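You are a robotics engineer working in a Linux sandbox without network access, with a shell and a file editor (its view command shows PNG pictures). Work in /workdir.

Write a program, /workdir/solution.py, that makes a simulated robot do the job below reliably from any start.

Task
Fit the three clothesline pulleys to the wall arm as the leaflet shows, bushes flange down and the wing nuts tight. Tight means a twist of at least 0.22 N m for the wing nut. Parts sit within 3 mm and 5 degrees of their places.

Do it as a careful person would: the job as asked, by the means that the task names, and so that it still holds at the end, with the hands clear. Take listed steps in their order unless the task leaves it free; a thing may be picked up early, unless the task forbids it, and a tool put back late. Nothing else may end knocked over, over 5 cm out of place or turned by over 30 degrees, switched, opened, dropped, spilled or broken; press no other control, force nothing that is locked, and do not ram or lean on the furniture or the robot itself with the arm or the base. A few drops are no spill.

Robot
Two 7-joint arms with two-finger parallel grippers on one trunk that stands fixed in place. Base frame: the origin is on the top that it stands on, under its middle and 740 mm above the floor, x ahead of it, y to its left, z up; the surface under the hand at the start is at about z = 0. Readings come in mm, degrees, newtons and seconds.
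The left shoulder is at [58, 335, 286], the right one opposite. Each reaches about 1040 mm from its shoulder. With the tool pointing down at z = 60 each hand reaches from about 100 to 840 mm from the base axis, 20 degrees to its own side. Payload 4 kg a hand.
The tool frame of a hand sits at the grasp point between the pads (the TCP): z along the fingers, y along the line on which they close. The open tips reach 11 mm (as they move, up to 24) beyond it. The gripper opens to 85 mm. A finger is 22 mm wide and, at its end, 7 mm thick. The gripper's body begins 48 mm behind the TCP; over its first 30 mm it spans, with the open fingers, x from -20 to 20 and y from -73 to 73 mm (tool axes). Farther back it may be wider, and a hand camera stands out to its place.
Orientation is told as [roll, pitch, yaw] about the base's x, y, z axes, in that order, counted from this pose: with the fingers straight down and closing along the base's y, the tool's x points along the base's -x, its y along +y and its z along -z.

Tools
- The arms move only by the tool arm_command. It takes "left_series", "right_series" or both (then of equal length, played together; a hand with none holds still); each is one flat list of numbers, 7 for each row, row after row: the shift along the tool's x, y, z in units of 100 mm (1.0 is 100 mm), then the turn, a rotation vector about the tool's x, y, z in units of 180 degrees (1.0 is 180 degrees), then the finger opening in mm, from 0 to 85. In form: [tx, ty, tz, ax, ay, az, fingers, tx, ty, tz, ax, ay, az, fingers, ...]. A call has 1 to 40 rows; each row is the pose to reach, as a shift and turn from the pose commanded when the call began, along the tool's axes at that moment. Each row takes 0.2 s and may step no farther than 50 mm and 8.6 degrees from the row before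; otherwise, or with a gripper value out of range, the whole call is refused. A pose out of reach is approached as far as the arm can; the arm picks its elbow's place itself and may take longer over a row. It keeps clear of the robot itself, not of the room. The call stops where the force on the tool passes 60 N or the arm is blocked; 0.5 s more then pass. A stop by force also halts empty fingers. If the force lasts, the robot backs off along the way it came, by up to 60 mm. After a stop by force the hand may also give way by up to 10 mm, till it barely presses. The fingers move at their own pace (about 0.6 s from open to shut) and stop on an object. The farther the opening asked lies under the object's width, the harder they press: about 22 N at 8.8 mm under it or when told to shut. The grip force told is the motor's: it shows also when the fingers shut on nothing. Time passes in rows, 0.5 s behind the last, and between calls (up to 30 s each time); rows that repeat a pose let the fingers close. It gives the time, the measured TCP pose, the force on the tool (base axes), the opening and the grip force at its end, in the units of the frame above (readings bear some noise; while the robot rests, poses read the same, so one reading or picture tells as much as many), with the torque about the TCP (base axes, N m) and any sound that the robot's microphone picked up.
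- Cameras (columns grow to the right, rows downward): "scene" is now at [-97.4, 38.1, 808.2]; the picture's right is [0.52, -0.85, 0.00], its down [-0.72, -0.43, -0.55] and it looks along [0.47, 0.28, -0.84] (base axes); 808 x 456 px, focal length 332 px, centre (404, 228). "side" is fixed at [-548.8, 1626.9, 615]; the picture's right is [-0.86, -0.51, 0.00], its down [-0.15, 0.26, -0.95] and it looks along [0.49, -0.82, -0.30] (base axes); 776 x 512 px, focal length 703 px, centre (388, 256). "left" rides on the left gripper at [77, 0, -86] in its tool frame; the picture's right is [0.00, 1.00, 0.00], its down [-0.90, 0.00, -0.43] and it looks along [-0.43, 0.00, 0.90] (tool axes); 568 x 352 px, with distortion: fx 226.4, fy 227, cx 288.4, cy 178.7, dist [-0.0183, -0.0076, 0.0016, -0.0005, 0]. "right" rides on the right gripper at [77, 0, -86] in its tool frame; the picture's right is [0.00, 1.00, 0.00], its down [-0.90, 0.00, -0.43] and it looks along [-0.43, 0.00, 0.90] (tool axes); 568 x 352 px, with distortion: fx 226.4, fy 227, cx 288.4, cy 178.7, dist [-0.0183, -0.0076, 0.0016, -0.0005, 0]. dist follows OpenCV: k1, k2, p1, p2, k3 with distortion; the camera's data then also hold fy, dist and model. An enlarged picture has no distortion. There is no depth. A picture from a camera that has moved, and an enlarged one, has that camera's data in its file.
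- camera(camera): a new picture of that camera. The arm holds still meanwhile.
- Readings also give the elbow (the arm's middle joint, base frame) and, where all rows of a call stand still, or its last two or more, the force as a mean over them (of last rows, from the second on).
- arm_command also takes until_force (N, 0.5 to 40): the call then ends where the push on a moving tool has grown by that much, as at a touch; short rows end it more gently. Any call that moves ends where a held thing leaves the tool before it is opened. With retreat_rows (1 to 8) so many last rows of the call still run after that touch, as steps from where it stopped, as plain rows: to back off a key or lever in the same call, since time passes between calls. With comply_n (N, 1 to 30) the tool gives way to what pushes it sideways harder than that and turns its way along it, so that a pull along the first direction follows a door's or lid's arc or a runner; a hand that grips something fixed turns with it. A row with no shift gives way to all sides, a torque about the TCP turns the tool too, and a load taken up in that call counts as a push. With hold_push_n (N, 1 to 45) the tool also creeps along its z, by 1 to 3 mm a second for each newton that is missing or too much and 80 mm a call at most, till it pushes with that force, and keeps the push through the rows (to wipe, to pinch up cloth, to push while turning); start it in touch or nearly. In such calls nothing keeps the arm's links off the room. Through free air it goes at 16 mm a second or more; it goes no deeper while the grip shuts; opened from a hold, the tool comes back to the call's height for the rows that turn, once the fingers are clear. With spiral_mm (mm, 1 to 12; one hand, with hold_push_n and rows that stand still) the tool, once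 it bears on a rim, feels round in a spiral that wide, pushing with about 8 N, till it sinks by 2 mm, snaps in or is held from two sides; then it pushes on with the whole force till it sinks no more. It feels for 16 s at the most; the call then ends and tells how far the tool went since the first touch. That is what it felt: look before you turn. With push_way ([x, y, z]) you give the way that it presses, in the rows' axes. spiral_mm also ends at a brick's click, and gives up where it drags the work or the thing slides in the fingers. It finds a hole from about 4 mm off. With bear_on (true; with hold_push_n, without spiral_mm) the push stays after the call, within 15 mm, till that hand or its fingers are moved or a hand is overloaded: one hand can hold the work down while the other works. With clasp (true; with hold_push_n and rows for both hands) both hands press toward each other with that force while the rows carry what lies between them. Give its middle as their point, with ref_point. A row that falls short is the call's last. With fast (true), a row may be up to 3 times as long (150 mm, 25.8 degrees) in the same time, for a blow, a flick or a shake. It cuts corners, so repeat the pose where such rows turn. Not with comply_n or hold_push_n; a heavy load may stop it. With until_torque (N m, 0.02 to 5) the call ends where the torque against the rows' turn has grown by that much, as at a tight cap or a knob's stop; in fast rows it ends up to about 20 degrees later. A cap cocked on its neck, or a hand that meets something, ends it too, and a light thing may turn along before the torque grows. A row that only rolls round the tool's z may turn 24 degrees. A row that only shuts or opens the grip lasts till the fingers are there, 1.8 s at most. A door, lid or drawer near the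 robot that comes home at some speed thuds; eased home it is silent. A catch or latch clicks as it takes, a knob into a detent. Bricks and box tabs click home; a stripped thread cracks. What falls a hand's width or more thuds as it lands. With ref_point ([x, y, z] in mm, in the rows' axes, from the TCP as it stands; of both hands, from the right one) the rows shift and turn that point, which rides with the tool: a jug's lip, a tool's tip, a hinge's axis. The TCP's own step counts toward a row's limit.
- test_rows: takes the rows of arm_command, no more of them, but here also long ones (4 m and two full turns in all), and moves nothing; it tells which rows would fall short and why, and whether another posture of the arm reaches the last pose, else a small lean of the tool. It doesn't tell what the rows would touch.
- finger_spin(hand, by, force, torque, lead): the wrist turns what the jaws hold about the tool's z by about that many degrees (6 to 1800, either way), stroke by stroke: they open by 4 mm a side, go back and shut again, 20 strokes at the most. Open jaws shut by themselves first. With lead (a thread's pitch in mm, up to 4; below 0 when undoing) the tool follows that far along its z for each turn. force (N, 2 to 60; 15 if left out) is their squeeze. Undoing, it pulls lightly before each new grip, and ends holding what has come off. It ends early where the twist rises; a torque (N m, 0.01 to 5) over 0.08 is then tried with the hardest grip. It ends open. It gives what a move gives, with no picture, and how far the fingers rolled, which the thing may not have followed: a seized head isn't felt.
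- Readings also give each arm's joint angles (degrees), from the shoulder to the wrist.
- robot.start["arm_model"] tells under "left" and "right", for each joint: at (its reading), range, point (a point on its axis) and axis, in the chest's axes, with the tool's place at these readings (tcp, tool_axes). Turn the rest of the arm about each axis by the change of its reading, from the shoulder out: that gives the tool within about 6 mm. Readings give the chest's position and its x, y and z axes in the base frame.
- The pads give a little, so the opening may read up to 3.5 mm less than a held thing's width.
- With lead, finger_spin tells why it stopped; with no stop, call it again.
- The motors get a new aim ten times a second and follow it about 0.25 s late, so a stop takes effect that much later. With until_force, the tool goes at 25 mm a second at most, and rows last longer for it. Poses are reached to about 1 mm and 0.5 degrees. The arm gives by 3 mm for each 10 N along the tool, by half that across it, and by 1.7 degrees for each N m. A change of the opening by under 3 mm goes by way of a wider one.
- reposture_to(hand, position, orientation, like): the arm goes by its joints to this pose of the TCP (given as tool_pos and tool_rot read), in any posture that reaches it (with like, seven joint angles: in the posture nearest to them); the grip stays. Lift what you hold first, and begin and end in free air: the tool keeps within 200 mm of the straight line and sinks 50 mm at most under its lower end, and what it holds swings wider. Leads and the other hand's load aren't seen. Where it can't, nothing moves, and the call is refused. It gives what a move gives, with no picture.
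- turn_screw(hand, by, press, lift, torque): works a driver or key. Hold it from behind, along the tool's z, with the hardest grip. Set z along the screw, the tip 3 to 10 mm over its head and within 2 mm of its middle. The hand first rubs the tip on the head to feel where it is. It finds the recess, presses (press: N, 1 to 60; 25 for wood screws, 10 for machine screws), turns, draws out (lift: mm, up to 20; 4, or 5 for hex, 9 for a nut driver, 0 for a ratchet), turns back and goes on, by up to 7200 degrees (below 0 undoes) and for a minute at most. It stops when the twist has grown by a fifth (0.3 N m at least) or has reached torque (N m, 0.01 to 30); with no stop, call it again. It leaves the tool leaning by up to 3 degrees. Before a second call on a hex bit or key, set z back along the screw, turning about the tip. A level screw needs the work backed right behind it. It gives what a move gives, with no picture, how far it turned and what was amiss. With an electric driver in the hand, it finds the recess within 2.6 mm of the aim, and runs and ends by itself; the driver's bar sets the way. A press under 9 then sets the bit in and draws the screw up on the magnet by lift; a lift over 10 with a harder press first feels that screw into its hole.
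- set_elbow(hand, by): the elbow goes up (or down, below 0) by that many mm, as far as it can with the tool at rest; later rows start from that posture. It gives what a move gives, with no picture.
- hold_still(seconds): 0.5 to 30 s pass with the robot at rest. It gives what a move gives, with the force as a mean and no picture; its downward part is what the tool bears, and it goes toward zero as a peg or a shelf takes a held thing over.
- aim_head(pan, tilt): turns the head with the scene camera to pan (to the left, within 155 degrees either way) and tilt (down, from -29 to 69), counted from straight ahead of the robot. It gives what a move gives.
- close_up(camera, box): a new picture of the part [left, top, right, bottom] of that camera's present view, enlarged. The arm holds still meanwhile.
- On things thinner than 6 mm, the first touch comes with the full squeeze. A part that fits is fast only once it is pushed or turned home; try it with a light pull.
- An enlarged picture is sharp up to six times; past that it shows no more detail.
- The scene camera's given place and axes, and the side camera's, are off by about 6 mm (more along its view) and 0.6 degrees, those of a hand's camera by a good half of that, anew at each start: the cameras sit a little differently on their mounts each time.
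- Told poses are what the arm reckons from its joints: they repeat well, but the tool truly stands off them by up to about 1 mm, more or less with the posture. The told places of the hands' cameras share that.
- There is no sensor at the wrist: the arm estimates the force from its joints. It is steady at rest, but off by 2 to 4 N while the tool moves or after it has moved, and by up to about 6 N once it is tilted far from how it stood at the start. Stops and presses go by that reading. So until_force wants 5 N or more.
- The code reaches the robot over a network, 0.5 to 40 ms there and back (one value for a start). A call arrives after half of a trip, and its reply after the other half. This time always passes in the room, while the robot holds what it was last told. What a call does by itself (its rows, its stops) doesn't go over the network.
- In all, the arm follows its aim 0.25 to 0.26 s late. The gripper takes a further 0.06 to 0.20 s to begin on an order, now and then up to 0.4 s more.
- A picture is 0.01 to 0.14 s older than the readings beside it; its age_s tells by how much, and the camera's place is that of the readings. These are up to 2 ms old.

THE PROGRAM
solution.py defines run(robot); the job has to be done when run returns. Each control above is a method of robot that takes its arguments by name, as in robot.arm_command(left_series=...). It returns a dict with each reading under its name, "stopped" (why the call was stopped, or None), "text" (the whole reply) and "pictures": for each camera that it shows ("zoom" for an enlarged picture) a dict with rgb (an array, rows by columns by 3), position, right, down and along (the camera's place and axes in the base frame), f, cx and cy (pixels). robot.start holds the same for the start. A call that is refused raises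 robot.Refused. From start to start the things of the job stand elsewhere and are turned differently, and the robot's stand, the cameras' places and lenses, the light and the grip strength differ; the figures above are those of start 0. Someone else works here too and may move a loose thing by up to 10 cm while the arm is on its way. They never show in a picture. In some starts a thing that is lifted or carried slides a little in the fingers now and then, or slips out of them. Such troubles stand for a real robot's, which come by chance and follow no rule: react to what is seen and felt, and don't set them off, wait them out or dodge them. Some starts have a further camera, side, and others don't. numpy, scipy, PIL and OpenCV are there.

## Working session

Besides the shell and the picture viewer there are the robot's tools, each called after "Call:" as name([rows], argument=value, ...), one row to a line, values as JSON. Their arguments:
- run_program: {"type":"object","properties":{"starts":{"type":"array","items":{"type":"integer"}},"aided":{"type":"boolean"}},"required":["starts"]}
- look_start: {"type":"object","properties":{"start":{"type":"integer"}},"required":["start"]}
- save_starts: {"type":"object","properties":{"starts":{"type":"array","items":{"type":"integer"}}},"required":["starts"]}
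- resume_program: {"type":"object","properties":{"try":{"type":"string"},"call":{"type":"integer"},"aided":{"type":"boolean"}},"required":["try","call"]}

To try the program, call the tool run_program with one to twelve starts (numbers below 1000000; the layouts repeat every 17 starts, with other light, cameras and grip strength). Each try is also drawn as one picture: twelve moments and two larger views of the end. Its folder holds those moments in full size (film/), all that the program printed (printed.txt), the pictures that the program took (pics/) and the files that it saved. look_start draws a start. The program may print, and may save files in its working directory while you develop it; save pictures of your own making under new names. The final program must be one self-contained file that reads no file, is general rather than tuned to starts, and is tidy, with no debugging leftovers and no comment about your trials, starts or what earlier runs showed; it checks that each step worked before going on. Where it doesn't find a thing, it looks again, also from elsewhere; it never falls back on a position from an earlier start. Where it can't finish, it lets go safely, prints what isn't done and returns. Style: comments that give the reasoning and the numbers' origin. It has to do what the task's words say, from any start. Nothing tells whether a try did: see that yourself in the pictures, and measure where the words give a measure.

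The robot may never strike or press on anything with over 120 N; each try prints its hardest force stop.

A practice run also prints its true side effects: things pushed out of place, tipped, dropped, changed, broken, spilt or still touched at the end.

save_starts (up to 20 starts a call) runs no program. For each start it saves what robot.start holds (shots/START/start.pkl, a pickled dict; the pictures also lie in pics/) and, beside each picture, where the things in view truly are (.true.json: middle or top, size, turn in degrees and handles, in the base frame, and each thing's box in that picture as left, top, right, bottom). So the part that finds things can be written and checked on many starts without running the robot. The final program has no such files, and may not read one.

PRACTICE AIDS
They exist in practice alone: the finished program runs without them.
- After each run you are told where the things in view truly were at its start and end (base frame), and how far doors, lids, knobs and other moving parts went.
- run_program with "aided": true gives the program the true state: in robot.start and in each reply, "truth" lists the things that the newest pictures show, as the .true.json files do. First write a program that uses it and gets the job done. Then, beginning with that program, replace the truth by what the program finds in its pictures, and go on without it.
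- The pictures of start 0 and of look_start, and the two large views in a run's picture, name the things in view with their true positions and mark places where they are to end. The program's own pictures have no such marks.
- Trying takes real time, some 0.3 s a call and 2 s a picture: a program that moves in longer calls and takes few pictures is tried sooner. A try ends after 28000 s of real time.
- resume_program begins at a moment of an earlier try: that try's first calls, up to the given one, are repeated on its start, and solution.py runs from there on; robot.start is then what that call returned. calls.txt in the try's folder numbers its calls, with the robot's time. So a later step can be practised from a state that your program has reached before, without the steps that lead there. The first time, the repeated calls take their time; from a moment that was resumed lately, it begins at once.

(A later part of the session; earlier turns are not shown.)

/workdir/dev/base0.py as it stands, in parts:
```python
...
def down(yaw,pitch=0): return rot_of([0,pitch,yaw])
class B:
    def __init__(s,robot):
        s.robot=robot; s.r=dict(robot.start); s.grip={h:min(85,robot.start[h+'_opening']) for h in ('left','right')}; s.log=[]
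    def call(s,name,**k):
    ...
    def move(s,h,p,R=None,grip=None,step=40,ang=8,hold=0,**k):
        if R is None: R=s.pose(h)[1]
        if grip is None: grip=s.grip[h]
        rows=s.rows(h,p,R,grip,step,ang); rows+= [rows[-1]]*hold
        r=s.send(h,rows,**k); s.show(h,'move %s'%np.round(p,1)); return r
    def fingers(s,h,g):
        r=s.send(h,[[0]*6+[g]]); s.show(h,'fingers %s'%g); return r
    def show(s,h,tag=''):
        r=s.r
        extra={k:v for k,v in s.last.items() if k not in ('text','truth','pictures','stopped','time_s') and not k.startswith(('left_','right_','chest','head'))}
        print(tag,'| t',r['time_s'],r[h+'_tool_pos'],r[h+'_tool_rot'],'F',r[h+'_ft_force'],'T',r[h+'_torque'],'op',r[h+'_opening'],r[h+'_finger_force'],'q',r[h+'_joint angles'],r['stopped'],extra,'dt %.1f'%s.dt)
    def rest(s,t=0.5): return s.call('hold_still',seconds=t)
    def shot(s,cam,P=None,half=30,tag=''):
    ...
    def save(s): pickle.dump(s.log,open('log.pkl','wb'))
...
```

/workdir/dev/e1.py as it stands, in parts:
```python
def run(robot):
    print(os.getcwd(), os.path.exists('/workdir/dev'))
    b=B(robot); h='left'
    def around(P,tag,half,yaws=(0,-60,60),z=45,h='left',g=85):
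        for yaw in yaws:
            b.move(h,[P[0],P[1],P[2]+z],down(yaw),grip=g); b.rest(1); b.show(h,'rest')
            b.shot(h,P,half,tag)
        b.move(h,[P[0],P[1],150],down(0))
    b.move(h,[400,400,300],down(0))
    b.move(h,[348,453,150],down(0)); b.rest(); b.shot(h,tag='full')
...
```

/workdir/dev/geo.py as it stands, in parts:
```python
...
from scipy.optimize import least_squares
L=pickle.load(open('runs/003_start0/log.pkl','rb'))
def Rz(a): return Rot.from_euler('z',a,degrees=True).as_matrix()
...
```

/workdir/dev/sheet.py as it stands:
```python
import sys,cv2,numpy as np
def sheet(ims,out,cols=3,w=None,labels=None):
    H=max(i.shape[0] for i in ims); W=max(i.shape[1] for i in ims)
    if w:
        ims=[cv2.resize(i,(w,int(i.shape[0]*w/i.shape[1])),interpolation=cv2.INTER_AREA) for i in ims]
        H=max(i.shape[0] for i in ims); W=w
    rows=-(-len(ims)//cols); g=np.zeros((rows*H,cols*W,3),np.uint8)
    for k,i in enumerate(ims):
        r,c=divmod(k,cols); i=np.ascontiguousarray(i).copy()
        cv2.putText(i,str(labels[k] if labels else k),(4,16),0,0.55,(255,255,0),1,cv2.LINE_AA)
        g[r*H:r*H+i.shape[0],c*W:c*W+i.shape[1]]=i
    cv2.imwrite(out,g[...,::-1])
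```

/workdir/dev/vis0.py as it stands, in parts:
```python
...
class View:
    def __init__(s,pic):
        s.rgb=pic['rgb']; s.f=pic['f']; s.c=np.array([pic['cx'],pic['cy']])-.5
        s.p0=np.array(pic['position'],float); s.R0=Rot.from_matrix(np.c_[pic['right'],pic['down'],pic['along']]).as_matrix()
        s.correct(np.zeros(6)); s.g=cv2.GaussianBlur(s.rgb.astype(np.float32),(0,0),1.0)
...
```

View /workdir/tmp/a.png

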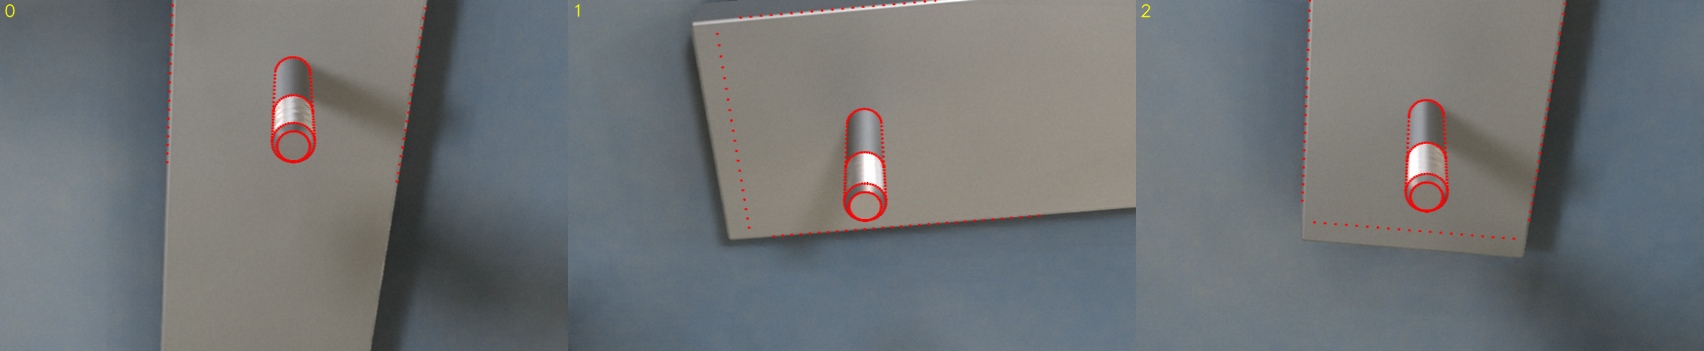

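```bash
cd /workdir; mkdir -p src; cat > src/10_geometry.py <<'EOF'
import itertools

import cv2
import numpy as np
from scipy.optimize import least_squares
from scipy.spatial.transform import Rotation

# ---------------------------------------------------------------------------
# Frames. A pose is a 4 x 4 matrix; lengths are in mm and angles in degrees.
# ---------------------------------------------------------------------------

X, Y, Z = np.eye(3)
FINGERS_DOWN = np.diag([-1.0, 1.0, -1.0])  # the tool's axes at roll = pitch = yaw = 0


def frame(position=(0, 0, 0), axes=None):
    pose = np.eye(4)
    pose[:3, 3] = position
    if axes is not None:
        pose[:3, :3] = axes
    return pose


def turn(vector):
    """The rotation matrix of a rotation vector."""
    return Rotation.from_rotvec(vector, degrees=True).as_matrix()


def turn_of(axes):
    """The rotation vector of a rotation matrix."""
    return Rotation.from_matrix(axes).as_rotvec(degrees=True)


def apply(pose, points):
    return np.asarray(points, float) @ pose[:3, :3].T + pose[:3, 3]


def inverse(pose):
    return frame(-pose[:3, :3].T @ pose[:3, 3], pose[:3, :3].T)


def shifted(pose, by):
    return frame(pose[:3, 3] + by, pose[:3, :3])


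def upright(x, y, z=0.0, yaw=0.0):
    return frame((x, y, z), turn(yaw * Z))


def heading(vector):
    return np.degrees(np.arctan2(vector[1], vector[0]))


def angle_between(a, b):
    return np.degrees(np.arccos(np.clip(unit(a) @ unit(b), -1, 1)))


def wrapped(angle, period=360.0):
    return (angle + period / 2) % period - period / 2


def length(vectors):
    return np.linalg.norm(vectors, axis=-1)


def unit(vectors):
    return vectors / np.maximum(length(vectors)[..., None], 1e-9)


def apart(a, b):
    """The distance between two poses as seen from above."""
    return length(a[:2, 3] - b[:2, 3])


def span(half, step):
    """Steps from -half to half, with 0 among them."""
    count = int(round(half / step))
    return np.arange(-count, count + 1) * step


EOF
cat > src/20_shapes.py <<'EOF'
# ---------------------------------------------------------------------------
# Solid models of the things, for fitting their edges to pictures.
# ---------------------------------------------------------------------------


def in_polygon(polygon, a, b):
    inside = np.zeros(a.shape, bool)
    for (a0, b0), (a1, b1) in zip(polygon, np.roll(polygon, -1, 0)):
        if b0 != b1:
            inside ^= ((b0 > b) != (b1 > b)) & (a < a0 + (b - b0) * (a1 - a0) / (b1 - b0))
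    return inside


def line_points(start, end, spacing):
    """Points along a line and its direction at each."""
    count = max(1, int(length(end - start) / spacing))
    share = (np.arange(count)[:, None] + 0.5) / count
    return start + (end - start) * share, np.tile(unit(end - start), (count, 1))


class Turned:
    """A body turned about z, from its (radius, height) profile, outer side rising."""

    def __init__(self, profile, spacing=1.0):
        self.profile = np.array(profile, float)
        self.spacing = spacing

    def contains(self, points):
        return in_polygon(self.profile, length(points[..., :2]), points[..., 2])

    def edges(self, eye):
        for (r, z), (next_r, next_z) in zip(self.profile, np.roll(self.profile, -1, 0)):
            angle = np.linspace(0, 2 * np.pi, int(2 * np.pi * r / self.spacing), endpoint=False)
            outward = np.c_[np.cos(angle), np.sin(angle), 0 * angle]
            yield outward * r + z * Z, np.cross(Z, outward)
            if next_z - z > 2:
                # The outline of a cone lies where its tangent plane holds the eye.
                cosine = (r + (next_r - r) * (eye[2] - z) / (next_z - z)) / length(eye[:2])
                if abs(cosine) < 1:
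                    for side in (-1, 1):
                        way = turn((heading(eye) + side * np.degrees(np.arccos(cosine))) * Z) @ X
                        yield line_points(way * r + z * Z, way * next_r + next_z * Z, self.spacing)


class Slab:
    """A convex (y, z) outline drawn out along x, with its edges rounded by a radius."""

    def __init__(self, outline, x_range, rounding=0.0, spacing=1.0):
        self.outline = np.array(outline, float)
        self.x_range = x_range
        self.rounding = rounding
        self.spacing = spacing
        corners = np.c_[np.zeros(len(outline)), self.outline]
        sides = list(zip(corners, np.roll(corners, -1, 0)))
        normals = [unit(np.cross(b - a, X)) for a, b in sides]
        normals = [n * np.sign(n @ (a - corners.mean(0))) for n, (a, _) in zip(normals, sides)]
        low, high = x_range[0] * X, x_range[1] * X
        self.creases = []  # the ends of each edge and the normals of its two faces
        for k, (a, b) in enumerate(sides):
            self.creases += [(a + low, b + low, normals[k], -X), (a + high, b + high, normals[k], X),
                             (a + low, a + high, normals[k], normals[k - 1])]

    def contains(self, points):
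        # The core alone counts, or the slab would hide its own rounded outline.
        margin = self.rounding / 2
        inside = (points[..., 0] > self.x_range[0] + margin) & (points[..., 0] < self.x_range[1] - margin)
        for start, _, normal, _ in self.creases[::3]:
            inside &= (points - start) @ normal < -margin
        return inside

    def edges(self, eye):
        for start, end, first, second in self.creases:
            sight = eye - (start + end) / 2
            faces_seen = int(sight @ first > 0) + int(sight @ second > 0)
            # A rounded edge is sharp in a picture only where it is the outline.
            if faces_seen == 1 or (faces_seen == 2 and not self.rounding):
                outward = unit(np.cross(end - start, sight))
                outward *= np.sign(outward @ (first + second))
                inset = self.rounding * (outward - (first + second) / (1 + first @ second))
                trim = unit(end - start) * self.rounding
                yield line_points(start + trim + inset, end - trim + inset, self.spacing)


def block(x_range, y_range, z_range, **options):
    (y0, y1), (z0, z1) = y_range, z_range
    return Slab([(y0, z0), (y1, z0), (y1, z1), (y0, z1)], x_range, **options)


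class Shape:
    """Solids that make up one thing, each of them hiding the others' edges."""

    def __init__(self, *solids):
        self.solids = solids

    def hides(self, points, eye):
        # Sight lines are sampled finely next to the point and coarsely farther off.
        line = points[:, None] + unit(eye - points)[:, None] * np.geomspace(0.5, 110, 64)[:, None]
        return np.any([solid.contains(line).any(1) for solid in self.solids], 0)

    def edges(self, eye):
        pieces = [piece for solid in self.solids for piece in solid.edges(eye)]
        points, tangents = (np.vstack(column) for column in zip(*pieces))
        seen = ~self.hides(points, eye)
        return points[seen], tangents[seen]


# All sizes below were measured on enlarged pictures of the things. Each part's frame has
# its origin under its bore and z along the bore; a guard's legs and a nut's wings lie along y.
BUSH = Shape(Turned([(4.4, 0), (12, 0), (12, 3), (7.5, 3), (7.5, 23), (6.5, 24), (4.4, 24)]))
SHEAVE = Shape(Turned([(7.9, 1.2), (9.1, 0), (24, 0), (24, 4), (19, 9), (24, 14), (24, 18),
                       (9.1, 18), (7.9, 16.8)], spacing=1.5))
GUARD = Shape(block((-14, 14), (-31.5, 31.5), (33, 36), rounding=1.0),
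              block((-14, 14), (-31.5, -28.5), (0, 36), rounding=1.0),
              block((-14, 14), (28.5, 31.5), (0, 36), rounding=1.0),
              Turned([(4.8, 36)], spacing=0.5))
WING = [(6, 11), (8, 1), (17.1, 9), (20.6, 15.2), (18.3, 22), (12.2, 22)]
NUT = Shape(Turned([(4.25, 0), (9.6, 0), (7.8, 11), (4.25, 11)], spacing=0.6),
            Slab(WING, (-1.75, 1.75), rounding=0.7),
            Slab([(-y, z) for y, z in WING], (-1.75, 1.75), rounding=0.7))

# The wall arm's frame lies on the table under the middle stud, x away from the wall plate.
STUD_X = (-105.0, 0.0, 105.0)
DECK_Z, STUD_TOP_Z = 16.0, 55.0
WALL_ARM = Shape(block((-180, 140), (-27, 27), (0, DECK_Z), spacing=4),
                 block((-185, -180), (-45, 45), (0, 80), spacing=4))
# A stud is plain up to z = 39.5 and bright above, where its thread is.
STUD = Shape(Turned([(0, DECK_Z), (3.9, DECK_Z), (3.9, 39.5), (3.9, 53.5), (2.8, STUD_TOP_Z),
                     (0, STUD_TOP_Z)], spacing=0.6))


EOF
cat > src/30_vision.py <<'EOF'
# ---------------------------------------------------------------------------
# Fitting a model to a picture: a coarse search on a grid, then least squares.
# ---------------------------------------------------------------------------


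class View:
    """An undistorted picture with its camera's pose (x right, y down, z along the view)."""

    def __init__(self, picture, mounting=np.eye(4)):
        self.rgb = picture["rgb"]
        self.f = picture["f"]
        self.centre = np.array([picture["cx"], picture["cy"]]) - 0.5  # as an array index
        self.size = np.array(self.rgb.shape[1::-1])
        axes = np.c_[picture["right"], picture["down"], picture["along"]]
        self.told = frame(picture["position"], Rotation.from_matrix(axes).as_matrix())
        self.pose = self.told @ mounting
        self.eye = self.pose[:3, 3]
        # The root evens out the strength of edges between light and shade.
        self.tone = 16 * np.sqrt(self.rgb.astype(np.float32) + 8)
        self.smooth = cv2.GaussianBlur(self.tone, (0, 0), 1.0)
        self.fields = {}

    def project(self, points):
        local = (points - self.eye) @ self.pose[:3, :3]
        return local[..., :2] / np.maximum(local[..., 2:], 1.0) * self.f + self.centre

    def on_level(self, pixels, z):
        """Where the sight lines of these pixels come down to the height z."""
        local = (np.asarray(pixels, float) - self.centre) / self.f
        rays = local @ self.pose[:3, :2].T + self.pose[:3, 2]
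        return self.eye + rays * (z - self.eye[2]) / np.minimum(rays[..., 2:], -1e-3)

    def shows(self, pixels, margin=0.0):
        return np.all((pixels >= margin) & (pixels <= self.size - 1 - margin), -1)

    def pixels_per_mm(self, point):
        return self.f / max((point - self.eye) @ self.pose[:3, 2], 1.0)

    def normals(self, points, tangents):
        """The pixels of edge points and the normals of their edges in the picture."""
        pixels = self.project(points)
        along = unit(self.project(points + 0.1 * tangents) - pixels)
        return pixels, np.stack([-along[..., 1], along[..., 0]], -1)

    def edge_field(self, coarseness):
        """The way edges run at each pixel, as cosine and sine of twice their normal's angle.

        Any clear edge counts about 1, so that glare and shadow weigh no more than a faint
        outline. The picture is shrunk by about the coarseness, which is returned as well.
        """
        shrink = 2 ** (max(0, round(2 * np.log2(coarseness))) / 2)
        if shrink not in self.fields:
            small = cv2.resize(self.tone, None, fx=1 / shrink, fy=1 / shrink, interpolation=cv2.INTER_AREA)
            small = cv2.GaussianBlur(small, (0, 0), 0.7)
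            gx, gy = (cv2.Sobel(small, cv2.CV_32F, *order, scale=1 / 8) for order in ((1, 0), (0, 1)))
            xx, yy, xy = (gx * gx).sum(2), (gy * gy).sum(2), (gx * gy).sum(2)
            # 4 tone steps a pixel is a few times the cameras' grain.
            field = np.dstack([xx - yy, 2 * xy]) / (xx + yy + 4.0 ** 2)[..., None]
            self.fields[shrink] = np.pad(field, ((1, 1), (1, 1), (0, 0)))
        return self.fields[shrink], shrink

    def support(self, points, tangents, shifts, coarseness):
        """How well the picture bears out these edges (0 to 1), for each shift of them."""
        field, shrink = self.edge_field(coarseness)
        _, normal = self.normals(points, tangents)
        wanted = np.c_[normal[:, 0] ** 2 - normal[:, 1] ** 2, 2 * normal[:, 0] * normal[:, 1]]
        pixels = (self.project(points + shifts[:, None]) + 0.5) / shrink + 0.5
        found = cv2.remap(field, pixels.astype(np.float32), None, cv2.INTER_LINEAR)
        return (found * wanted).sum(2).mean(1)

    def nearest_edges(self, pixels, normals, reach):
        """The offset along each normal to the likeliest edge, and how clear that is (0 to 1)."""
        offsets = span(reach + 1, 0.5)
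        line = pixels[:, None] + normals[:, None] * offsets[:, None]
        beside = np.c_[-normals[:, 1], normals[:, 0]][:, None]
        tone = sum(cv2.remap(self.smooth, (line + k * beside).astype(np.float32), None, cv2.INTER_LINEAR)
                   for k in (-1.5, 0, 1.5)) / 3
        slope = length(tone[:, 2:] - tone[:, :-2])
        before, here, after = slope[:, :-2], slope[:, 1:-1], slope[:, 2:]
        offsets = offsets[2:-2]
        clearness = here ** 2 / (here ** 2 + 5.0 ** 2) * ((here >= before) & (here >= after))
        best = np.arange(len(pixels)), (clearness * np.exp(-0.7 * (offsets / reach) ** 2)).argmax(1)
        bend = np.minimum(before[best] - 2 * here[best] + after[best], -1e-6)
        peak = offsets[best[1]] + 0.25 * np.clip((before[best] - after[best]) / bend, -1, 1)
        return peak, clearness[best] * self.shows(pixels, reach + 2)


def edges_in_view(view, shape, pose, screens=()):
    """The shape's edges (in its own frame) that none of the (shape, pose) screens hides."""
    points, tangents = shape.edges(apply(inverse(pose), view.eye))
    seen = np.ones(len(points), bool)
    for screen, place in screens:
        back = inverse(place)
        seen &= ~screen.hides(apply(back @ pose, points), apply(back, view.eye))
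    return points[seen], tangents[seen]


def search(view, shape, poses, shifts, step, screens=()):
    """The best (support, pose) among the poses, each tried at all shifts, which lie step apart."""
    best = (0.0, poses[0])
    for pose in poses:
        points, tangents = edges_in_view(view, shape, pose, screens)
        if len(points) < 10:
            continue
        keep = slice(None, None, 1 + len(points) // 250)
        support = view.support(apply(pose, points[keep]), tangents[keep] @ pose[:3, :3].T, shifts,
                               0.6 * step * view.pixels_per_mm(pose[:3, 3]))
        if support.max() > best[0]:
            best = (support.max(), shifted(pose, shifts[support.argmax()]))
    return best


def grid(step, *half_vectors):
    """All shifts, step apart, within plus and minus each of the vectors."""
    lines = [span(length(half), step)[:, None] * unit(np.asarray(half, float)) for half in half_vectors]
    return np.array([sum(parts) for parts in itertools.product(*lines)])


def refine(view, shape, pose, leeway, screens=(), axes=np.eye(3), reach=0.8):
    """Draws the shape's edges onto the picture's; returns (support, pose).

    leeway holds the expected errors of the given pose: three shifts and three turns in axes.
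    reach is how far off (mm) an edge is first looked for.
    """
    def moved(change):
        return frame(pose[:3, 3] + axes @ change[:3], turn(axes @ change[3:]) @ pose[:3, :3])

    change = np.zeros(6)
    scale = view.pixels_per_mm(pose[:3, 3])
    for share in (1.0, 0.7, 0.5, 0.3, 0.2):
        pixel_reach = max(2.0, reach * scale * share)
        now = moved(change)
        points, tangents = edges_in_view(view, shape, now, screens)
        if len(points) < 10:
            return 0.0, pose
        pixels, normals = view.normals(apply(now, points), tangents @ now[:3, :3].T)
        offsets, clearness = view.nearest_edges(pixels, normals, pixel_reach)
        targets = pixels + normals * offsets[:, None]

        def misses(trial):
            return ((view.project(apply(moved(trial), points)) - targets) * normals).sum(1)

        for _ in range(4):
            miss = misses(change)
            slopes = np.stack([(misses(change + 0.01 * k) - miss) / 0.01 for k in np.eye(6)], 1)
            # Neighbours err together, so all points count as 20 measurements of 0.3 pixels.
            weight = clearness / (1 + (3 * miss / pixel_reach) ** 2) * 20 / len(points) / 0.3 ** 2
            firmness = 1 / np.square(leeway)
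            change = change - np.linalg.solve(slopes.T * weight @ slopes + np.diag(firmness),
                                              slopes.T @ (weight * miss) + firmness * change)
    now = moved(change)
    support = view.support(apply(now, points), tangents @ now[:3, :3].T, np.zeros((1, 3)), 0.2 * scale)
    return support[0], now


EOF
cat > dev/dbg.py <<'EOF'
import sys,pickle,glob,os,json,time
sys.path.insert(0,'/workdir/dev')
from sheet import sheet
for f in sorted(glob.glob('/workdir/src/*.py')): exec(compile(open(f).read(),f,'exec'))
np.set_printoptions(suppress=True,precision=2,linewidth=170)
def draw(view,shape,pose,screens=(),im=None,col=(255,0,0),k=1):
    if im is None: im=cv2.resize(view.rgb,None,fx=k,fy=k,interpolation=cv2.INTER_CUBIC)
    P,_=edges_in_view(view,shape,pose,screens)
    for u in view.project(apply(pose,P)):
        if abs(u).max()<5000: cv2.circle(im,tuple(np.round(((u+.5)*k-.5)*16).astype(int)),12,col,-1,cv2.LINE_AA,4)
    return im
def six(T): return np.r_[T[:3,3],Rotation.from_matrix(T[:3,:3]).as_euler('xyz',degrees=True)]
EOF
cat > dev/t1.py <<'EOF'
exec(open('/workdir/dev/dbg.py').read())
L=pickle.load(open('runs/003_start0/log.pkl','rb'))
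def go(i,shape,pose,yaws=(0,),lee=(9,9,9,3,3,9)):
    v=View(L[i]['pic']); t=time.time()
    ray=unit(pose[:3,3]-v.eye)
    s,p=search(v,shape,[pose@upright(0,0,0,a) for a in yaws],grid(1,8*X,8*Y),1)
    s2,p=search(v,shape,[shifted(p,ray*d) for d in span(6,1)],grid(.4,1.2*X,1.2*Y),.4)
    q,p=refine(v,shape,p,lee); 
    print(i,L[i]['tag'],'%.2f %.2f %.2f'%(s,s2,q),six(p),'%.2fs'%(time.time()-t)); return draw(v,shape,p)
for i in(2,3,4): go(i,SHEAVE,upright(348,453))
for i in(5,6,7): go(i,BUSH,upright(507,620))
for i in range(10,16): go(i,STUD,upright(*[(339,231),(348,126),(357.5,21)][(i-10)//2]),lee=(9,9,9,.3,.3,9))
ims=[go(i,NUT,upright(418,-70,0,-39)) for i in(16,17,18)]+[go(i,GUARD,upright(187,-103)) for i in(19,20,21)]
sheet(ims,'tmp/a.png',3)
EOF
python3 dev/t1.py
```

```text
2 sheave 0.70 0.87 0.89 [345.5  452.38   4.27  -0.04  -0.06   0.  ] 0.11s
3 sheave 0.71 0.84 0.84 [346.1  453.64   4.37  -0.11   0.05   1.67] 0.10s
4 sheave 0.71 0.86 0.85 [346.05 450.58   4.32  -0.04  -0.09   1.88] 0.10s
5 bush 0.85 0.90 0.89 [504.39 619.98   4.87  -0.08  -0.28   2.72] 0.06s
6 bush 0.83 0.88 0.88 [504.27 620.57   5.04  -0.16  -0.29   1.87] 0.06s
7 bush 0.78 0.83 0.87 [505.45 618.49   4.39   0.08  -0.25   0.  ] 0.06s
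10 stud 0.52 0.70 0.72 [338.49 230.86   1.81   0.09  -0.04  -0.02] 0.06s
11 stud 0.44 0.65 0.68 [338.8  232.09   4.69  -0.43   0.05  -0.  ] 0.06s
12 stud 0.49 0.68 0.68 [347.77 126.15   1.63   0.2    0.     0.98] 0.06s
13 stud 0.47 0.63 0.64 [347.81 127.17   3.62  -0.34   0.22  -0.01] 0.07s
14 stud 0.47 0.61 0.70 [356.97  21.25   1.77   0.13  -0.03  -0.02] 0.07s
15 stud 0.49 0.60 0.59 [357.4   21.42   1.08  -0.12   0.18  -4.13] 0.07s
16 nut 0.60 0.56 0.63 [413.66 -70.12   2.57  -0.06  -1.61 -39.96] 0.11s
17 nut 0.58 0.63 0.66 [414.58 -72.5    2.67   1.    -1.27 -38.69] 0.11s
18 nut 0.60 0.69 0.71 [417.91 -73.98   3.04   0.98   0.4  -38.75] 0.11s
19 guard 0.75 0.65 0.72 [ 183.91 -106.05    1.33   -0.2     1.24   -0.64] 0.13s
20 guard 0.59 0.57 0.63 [ 186.36 -107.45    1.85   -0.34    1.05   -0.58] 0.13s
21 guard 0.68 0.61 0.60 [ 189.03 -104.57    0.33    0.04    0.01   -0.24] 0.13s
```

```bash
cd /workdir; cat > dev/t2.py <<'EOF'
exec(open('/workdir/dev/dbg.py').read())
L=pickle.load(open('runs/003_start0/log.pkl','rb'))
v=View(L[6]['pic'])
for mode in('sqrt','raw','lin'):
  r=v.rgb.astype(np.float32)
  v.smooth=cv2.GaussianBlur({'sqrt':v.tone,'raw':r,'lin':r**2/200}[mode],(0,0),1.0)
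  for z in(3,4.3,5.5):
    p=upright(504.63,620.47,4.36); p=shifted(p,unit(p[:3,3]-v.eye)*(4.36-z)/.85)
    for k in range(2):
        q,p=refine(v,BUSH,p,(9,9,9,3,3,9)); print(mode,z,q,six(p))
v=View(L[6]['pic']); p=upright(504.63,620.47,4.36)
P,T=edges_in_view(v,BUSH,p); uv,n=v.normals(apply(p,P),T); off,c=v.nearest_edges(uv,n,3)
rz=np.round(np.c_[length(P[:,:2]),P[:,2]],1); cen=v.project(apply(p,P*[0,0,1])); sg=np.sign(((uv-cen)*n).sum(1))
for k in np.unique(rz,axis=0):
    m=(rz==k).all(1)
    if m.sum()>3: print(k,m.sum(),np.round(off[m]*sg[m],1))
EOF
python3 dev/t2.py
```

```text
sqrt 3 0.8722100247288458 [504.27 620.57   5.05  -0.15  -0.31  -1.85]
sqrt 3 0.88255710263202 [504.28 620.57   5.03  -0.13  -0.31  -3.87]
sqrt 4.3 0.8833631215000128 [504.34 620.55   4.92  -0.13  -0.28  -2.67]
sqrt 4.3 0.8797980191192114 [504.26 620.57   5.07  -0.16  -0.31  -0.46]
sqrt 5.5 0.8811447588172024 [504.3  620.56   4.98  -0.16  -0.27   3.23]
sqrt 5.5 0.8826227011143423 [504.28 620.57   5.03  -0.16  -0.29   0.92]
raw 3 0.8767902976333474 [504.29 620.56   5.    -0.16  -0.27   2.24]
raw 3 0.8818069235809542 [504.27 620.56   5.04  -0.16  -0.29   0.29]
raw 4.3 0.881881239221052 [504.25 620.56   5.08  -0.16  -0.3   -1.67]
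raw 4.3 0.8817479438851439 [504.27 620.56   5.04  -0.14  -0.31  -4.32]
raw 5.5 0.880881100609617 [504.34 620.54   4.92  -0.17  -0.25   3.49]
raw 5.5 0.8823022352527486 [504.26 620.56   5.05  -0.16  -0.29   0.81]
lin 3 0.8772815418671388 [504.24 620.56   5.08  -0.17  -0.27   1.53]
lin 3 0.8838611802794683 [504.33 620.54   4.92  -0.15  -0.24  -1.93]
lin 4.3 0.8813986547318178 [504.35 620.53   4.88  -0.16  -0.21   3.57]
lin 4.3 0.8823328303193906 [504.27 620.55   5.03  -0.16  -0.25   1.43]
lin 5.5 0.8866367371517645 [504.28 620.55   5.01  -0.13  -0.28  -4.76]
lin 5.5 0.8830514705188217 [504.32 620.54   4.92  -0.11  -0.25  -8.28]
[ 4.4 24. ] 27 [-0.2 -0.   0.1  0.2  0.3  0.2  0.2  0.5  0.4  0.6  0.6  0.6  0.6  0.5  0.4  0.1 -0.  -0.2 -0.2 -0.1 -0.2 -0.3 -0.2 -0.3 -0.2 -0.1 -0.2]
[ 6.5 24. ] 40 [-0.1  0.   0.   0.1  0.2  0.1  0.2  0.2  0.2  0.4  0.4  0.5  0.5  0.6  0.4  0.3  0.3  0.3  0.1 -0.  -0.   0.  -0.9  0.2  0.2  0.1 -0.1 -0.3 -0.4 -0.3 -0.2 -0.2 -0.2
 -0.1 -0.4 -0.2 -0.3 -0.2 -0.2 -0.1]
[7.5 3. ] 22 [-1.  -0.5 -0.3 -0.2  0.3 -0.1 -0.   0.1  0.3  0.5  0.4  0.3  0.3  0.3  0.   0.8  0.2  0.1 -0.1 -0.2 -0.2 -0.2]
[ 7.5 23. ] 47 [-2.3 -2.6 -3.  -3.2 -3.2 -0.4 -0.5 -0.1  0.   0.1  0.3  0.5  0.1  0.5  0.6  0.9  0.9  0.9  1.   1.   0.9  1.   1.   1.   0.7  0.6  0.5  0.5  0.3  0.2  0.1  0.  -0.2
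 -0.3 -0.5 -0.6 -0.5 -0.6 -0.7 -0.6 -0.5 -0.4 -0.5 -0.4 -0.3 -0.4 -0.1]
[12.  0.] 34 [-1.1 -2.4 -3.2 -0.9 -0.3 -0.3  0.1 -0.3  0.1 -0.   0.1 -0.1  0.1 -0.1 -0.  -0.   0.2 -0.1 -0.  -0.2  0.  -0.1 -0.2 -0.1  0.   0.  -0.1 -0.1 -0.2  0.1 -0.9 -3.2 -2.2
 -1.3]
[12.  3.] 56 [ 0.2  0.1  0.1  0.1  0.2  0.1  0.1  0.1  0.2  0.1  0.1  0.3  0.1  0.3  0.   0.3  0.1  0.3  0.1  0.2  0.1  0.5  0.1  0.3  0.2  0.5  0.3  0.4  0.3  0.3  0.4  0.2  0.3
  0.1  0.2  0.2  0.1  0.2  0.1  0.   0.4  0.   0.2  0.1  0.1 -0.1  0.1 -0.1 -0.  -0.1  0.  -0.1  0.1  0.   0.2  0. ]
```

```bash
cd /workdir; cat > dev/x0.py <<'EOF'
def tip_reach(w): return 11+(np.sqrt(57.15**2-(w/2-4.9)**2)-43)*13/14.1
def fingers_shape(w):
    t=tip_reach(w)
    return Shape(*[block((-11.5,11.5),sorted((s*(w/2+.2),s*(w/2+9))),(t-60,t+.5)) for s in(1,-1)])
def six(T): return np.round(np.r_[T[:3,3],Rotation.from_matrix(T[:3,:3]).as_euler('xyz',degrees=True)],2)
class X1(B):
    mount={'left':np.eye(4),'right':np.eye(4)}
    def T(s,h): return frame(*s.pose(h))
    def see(s,h,shape,pose,half,lee,yaws=(0,),rng=8,tag='',screens=(),mid=10,axes=np.eye(3)):
        s.rest(.5)
        v=View(s.shot(h,apply(pose,[0,0,mid]),half,tag),s.mount[h]); ray=unit(pose[:3,3]-v.eye)
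        scr=[(fingers_shape(s.r[h+'_opening']),s.T(h))]+list(screens)
        a,p=search(v,shape,[pose@upright(0,0,0,a) for a in yaws],grid(1,rng*X,rng*Y),1,scr)
        a2,p=search(v,shape,[shifted(p,ray*d) for d in (span(6,1) if lee[2]>1 else [0])],grid(.4,1.2*X,1.2*Y),.4,scr)
        q,p=refine(v,shape,p,lee,scr,axes); print('SEE',tag,round(a,2),round(a2,2),round(q,2),six(p))
        s.log[-1].update(pose=p,mount=s.mount[h]); return v,p
    def go(s,h,p,R=None,tol=.3,**k):
        R=s.pose(h)[1] if R is None else R
        s.move(h,p,R,**k)
        for _ in range(3):
            s.rest(.5)
            if length(s.pose(h)[0]-p)<tol and length(turn_of(s.pose(h)[1].T@R))<.25: break
            s.move(h,p,R)
    def calib(s,h,shape,pose,yaws,half):
        obs=[]
        for k,y in enumerate(yaws):
            s.move(h,pose[:3,3]+[0,0,65],down(y))
            v,p=s.see(h,shape,pose,half,(9,9,9,2,2,5),tag='cal'); obs.append((v.told,apply(inverse(v.told),p[:3,3])))
        def res(x):
            m=frame(x[:3],turn(x[3:6]))
            return np.r_[np.concatenate([(apply(t@m,q)-np.r_[x[6:],0])/.2 for t,q in obs]),x[:3]/3,x[3:6]/.1]
        o=least_squares(res,np.r_[np.zeros(6),pose[:2,3]]); print('CAL',o.x.round(2),(o.fun[:-6]*.2).round(2))
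        s.mount[h]=frame(o.x[:3],turn(o.x[3:6]))
    def pick(s,h,shape,pose,yaw,w,tipz,half,tag):
        z=tipz+tip_reach(w)
        s.move(h,np.r_[s.pose(h)[0][:2],140]); s.move(h,np.r_[pose[:2,3],140],down(yaw),grip=min(85,w+20)); s.move(h,np.r_[pose[:2,3],z+35])
        v,p=s.see(h,shape,pose,half,(9,9,.5,.3,.3,5),tag=tag,rng=4)
        if shape in(GUARD,NUT): yaw+=wrapped(heading(p[:3,0])-yaw,180)
        s.go(h,np.r_[p[:2,3],z],down(yaw),step=15)
        s.fingers(h,0); held=inverse(s.T(h))@p; print('held',six(held))
        s.move(h,np.r_[p[:2,3],140])
        return held
    def inhand(s,h,shape,held,half,tag):
        v,p=s.see(h,shape,s.T(h)@held,half,(3,.5,1.5,1,8,3),tag=tag,rng=3,axes=s.pose(h)[1]); held=inverse(s.T(h))@p; print('held',six(held)); return held
    def put(s,h,shape,held,stud,yaw,seat,half,tag,tshape,tz,screens=()):
        R=down(yaw); z=70-held[2,3]*-1
        s.move(h,np.r_[stud,140]-R[:,0]*45,R); s.move(h,np.r_[stud,z]-R[:,0]*45,R)
        v,p=s.see(h,tshape,upright(*stud,tz),22,(9,9,.5,.2,.2,5),tag=tag+'target',rng=4,mid=40-tz,screens=screens)
        s.move(h,np.r_[p[:2,3],z],R)
        held=s.inhand(h,shape,held,half,tag+'held')
        pz=33 if shape is GUARD else 0
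        off=R@apply(held,[0,0,pz]); top=40 if shape is SHEAVE else 55
        s.go(h,np.r_[p[:2,3],top+4]-off,R,step=15)
        return p[:2,3],off,pz
EOF
cat > dev/e2.py <<'EOF'
def run(robot):
    b=X1(robot); h='left'
    b.move(h,[348,453,300],down(30)); b.move(h,[348,453,150],down(30))
    b.calib(h,SHEAVE,upright(348,453),(30,120,210),32)
    stud=np.array([348.2,125.9])
    held=b.pick(h,BUSH,upright(507,620),120,15,7,20,'bush')
    b.move(h,[350,450,140],down(95))
    st,off,pz=b.put(h,BUSH,held,stud,95,16,22,'bush',STUD,0)
    b.move(h,np.r_[st,15-pz*0]-off,step=5,until_force=8); b.rest(); b.show(h,'rest'); print('part z',b.pose(h)[0]+off)
    b.fingers(h,30); b.move(h,np.r_[st,110]); b.see(h,BUSH,upright(*st,16),25,(9,9,2,1,1,5),rng=3,tag='bush set')
    held=b.pick(h,SHEAVE,upright(348,453),95,48,1.5,32,'sheave')
    st,off,pz=b.put(h,SHEAVE,held,stud,95,19,34,'sheave',BUSH,16,screens=[(STUD,upright(*stud))])
    b.move(h,np.r_[st,18]-off,step=5,until_force=8); b.rest(); b.show(h,'rest'); print('part z',b.pose(h)[0]+off)
    b.fingers(h,65); b.move(h,np.r_[st,110]); b.see(h,SHEAVE,upright(*st,19),32,(9,9,2,1,1,5),rng=3,tag='sheave set')
    b.move(h,[350,400,200])
    h='right'
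    b.move(h,[273,-241,150],down(-51))
    b.calib(h,GUARD,upright(273,-241,0,129),(-51,-141,-231),42)
    held=b.pick(h,GUARD,upright(273,-241,0,129),-51,63,12,42,'guard')
    st,off,pz=b.put(h,GUARD,held,stud,-85,7,45,'guard',STUD,0,screens=[(SHEAVE,upright(*stud,19)),(BUSH,upright(*stud,16))])
    b.move(h,np.r_[st,39]-off,step=5,until_force=8); b.rest(); b.show(h,'rest'); print('part z',b.pose(h)[0]+off)
    b.fingers(h,80); b.move(h,np.r_[st,110]); b.see(h,GUARD,upright(*st,7,-85),42,(9,9,2,1,1,5),rng=3,tag='guard set',mid=25,screens=[(SHEAVE,upright(*stud,19)),(WALL_ARM,upright(*stud,0,-85))])
    held=b.pick(h,NUT,upright(418,-70,0,-39),-39,41,8,26,'nut')
    st,off,pz=b.put(h,NUT,held,stud,-39,43,28,'nut',STUD,0,screens=[(GUARD,upright(*stud,7,-85))])
    print('st',st,'off',off,b.mount)
    b.move(h,np.r_[st,45]-off,step=2,until_force=6); b.rest(); b.show(h,'rest'); print('part z',b.pose(h)[0]+off)
    b.shot(h,np.r_[st,60],30,'nut on'); b.shot('side',np.r_[st,60],50,'nut on')
    b.save()
EOF
cat src/[123]0*.py dev/base0.py dev/x0.py dev/e2.py > solution.py
```

```text
(no output)
```

Call:
run_program(starts=[0], aided=true)

```text
start 0: the program crashed; ended at 114 s after 103 calls; force stops 0; side effects: none; picture: runs/004_start0/film.png
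truly, at the start (base frame, mm): wall arm middle [347.0, 150.0, 40.0], turned -85.0 degrees; flanged bush middle [230.0, 282.0, 12.0], turned 63.0 degrees; pulley sheave middle [348.0, 453.0, 9.0], turned -9.0 degrees; line guard middle [187.0, -103.0, 18.0], turned 0.0 degrees; flanged bush middle [142.0, 301.0, 12.0], turned 128.0 degrees; pulley sheave middle [193.0, 619.0, 9.0], turned 165.0 degrees; line guard middle [596.0, -91.0, 18.0], turned -62.0 degrees; flanged bush middle [507.0, 620.0, 12.0], turned 145.0 degrees; pulley sheave middle [386.0, 561.0, 9.0], turned -45.0 degrees; line guard middle [273.0, -241.0, 18.0], turned 129.0 degrees; wing nut middle [195.0, -216.0, 11.0], turned 161.0 degrees; wing nut middle [457.0, -3.0, 11.0], turned 179.0 degrees; wing nut middle [418.0, -70.0, 11.0], turned -129.0 degrees; leaflet middle [616.0, 226.0, 133.0], turned -91.0 degrees
truly, at the end (base frame, mm): wall arm middle [347.0, 150.0, 40.0], turned -85.0 degrees; flanged bush middle [230.0, 282.0, 12.0], turned 63.0 degrees; pulley sheave middle [350.0, 128.0, 28.0], turned -10.0 degrees; line guard middle [187.0, -103.0, 18.0], turned 0.0 degrees; flanged bush middle [142.0, 301.0, 12.0], turned 128.0 degrees; pulley sheave middle [193.0, 619.0, 9.0], turned 165.0 degrees; line guard middle [596.0, -91.0, 18.0], turned -62.0 degrees; flanged bush middle [349.0, 128.0, 28.0], turned 118.0 degrees; pulley sheave middle [386.0, 561.0, 9.0], turned -45.0 degrees; line guard middle [273.0, -241.0, 18.0], turned 129.0 degrees; wing nut middle [195.0, -216.0, 11.0], turned 161.0 degrees; wing nut middle [457.0, -3.0, 11.0], turned 179.0 degrees; wing nut middle [418.0, -70.0, 11.0], turned -129.0 degrees; leaflet middle [616.0, 226.0, 133.0], turned -91.0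 degrees
0] T [0.03, 0.11, -0.03] op 0.0 17.4 q [71.5, 78.1, 131.9, 138.8, -48.9, 105.6, -153.1] None {"right joints allow a turn about the tool's z of": [30.0, -360.0]} dt 1.1
move [352.1  81.1 140. ] | t 111.9 [290.4, -171.9, 139.5] [-0.5, 0.1, -58.3] F [1.3, -0.5, -0.8] T [0.03, 0.17, -0.1] op 0.0 16.8 q [78.2, 86.2, 132.3, 131.3, -55.7, 117.5, -175.1] None {'right hand out of reach, approached as far as the arm can': 'row 3 (row 3: joint 6, 7 at its end (1 is at the shoulder); short by 39.0 mm and 4.0 degrees)', "right joints allow a turn about the tool's z of": [0.0, -360.0]} dt 1.3
move [352.1  81.1 130.2] | t 112.7 [291.0, -171.4, 139.6] [-0.4, 0.1, -58.3] F [0.2, -1.7, 0.1] T [0.15, -0.03, -0.1] op 0.0 17.7 q [78.2, 86.2, 132.2, 131.2, -55.9, 117.5, -175.2] None {'right hand out of reach, approached as far as the arm can': 'row 1 (row 1: joint 6, 7 at its end (1 is at the shoulder); short by 37.0 mm and 4.0 degrees)', "right joints allow a turn about the tool's z of": [0.0, -360.0]} dt 1.3
Traceback (most recent call last):
  File "solution.py", line 493, in run
    st,off,pz=b.put(h,GUARD,held,stud,-85,7,45,'guard',STUD,0,screens=[(SHEAVE,upright(*stud,19)),(BUSH,upright(*stud,16))])
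              ~~~~~^^^^^^^^^^^^^^^^^^^^^^^^^^^^^^^^^^^^^^^^^^^^^^^^^^^^^^^^^^^^^^^^^^^^^^^^^^^^^^^^^^^^^^^^^^^^^^^^^^^^^^^^^
  File "solution.py", line 467, in put
    v,p=s.see(h,tshape,upright(*stud,tz),22,(9,9,.5,.2,.2,5),tag=tag+'target',rng=4,mid=40-tz,screens=screens)
        ~~~~~^^^^^^^^^^^^^^^^^^^^^^^^^^^^^^^^^^^^^^^^^^^^^^^^^^^^^^^^^^^^^^^^^^^^^^^^^^^^^^^^^^^^^^^^^^^^^^^^^
  File "solution.py", line 430, in see
    v=View(s.shot(h,apply(pose,[0,0,mid]),half,tag),s.mount[h]); ray=unit(pose[:3,3]-v.eye)
           ~~~~~~^^^^^^^^^^^^^^^^^^^^^^^^^^^^^^^^^^
  File "solution.py", line 409, in shot
    pic=s.call('close_up',camera=cam,box=box)['pictures']['zoom']
        ~~~~~~^^^^^^^^^^^^^^^^^^^^^^^^^^^^^^^
  File "solution.py", line 376, in call
    r=getattr(s.robot,name)(**k); s.r.update({a:b for a,b in r.items()}); s.last=r
Refused: 659 is not a number from 0 to 568
```

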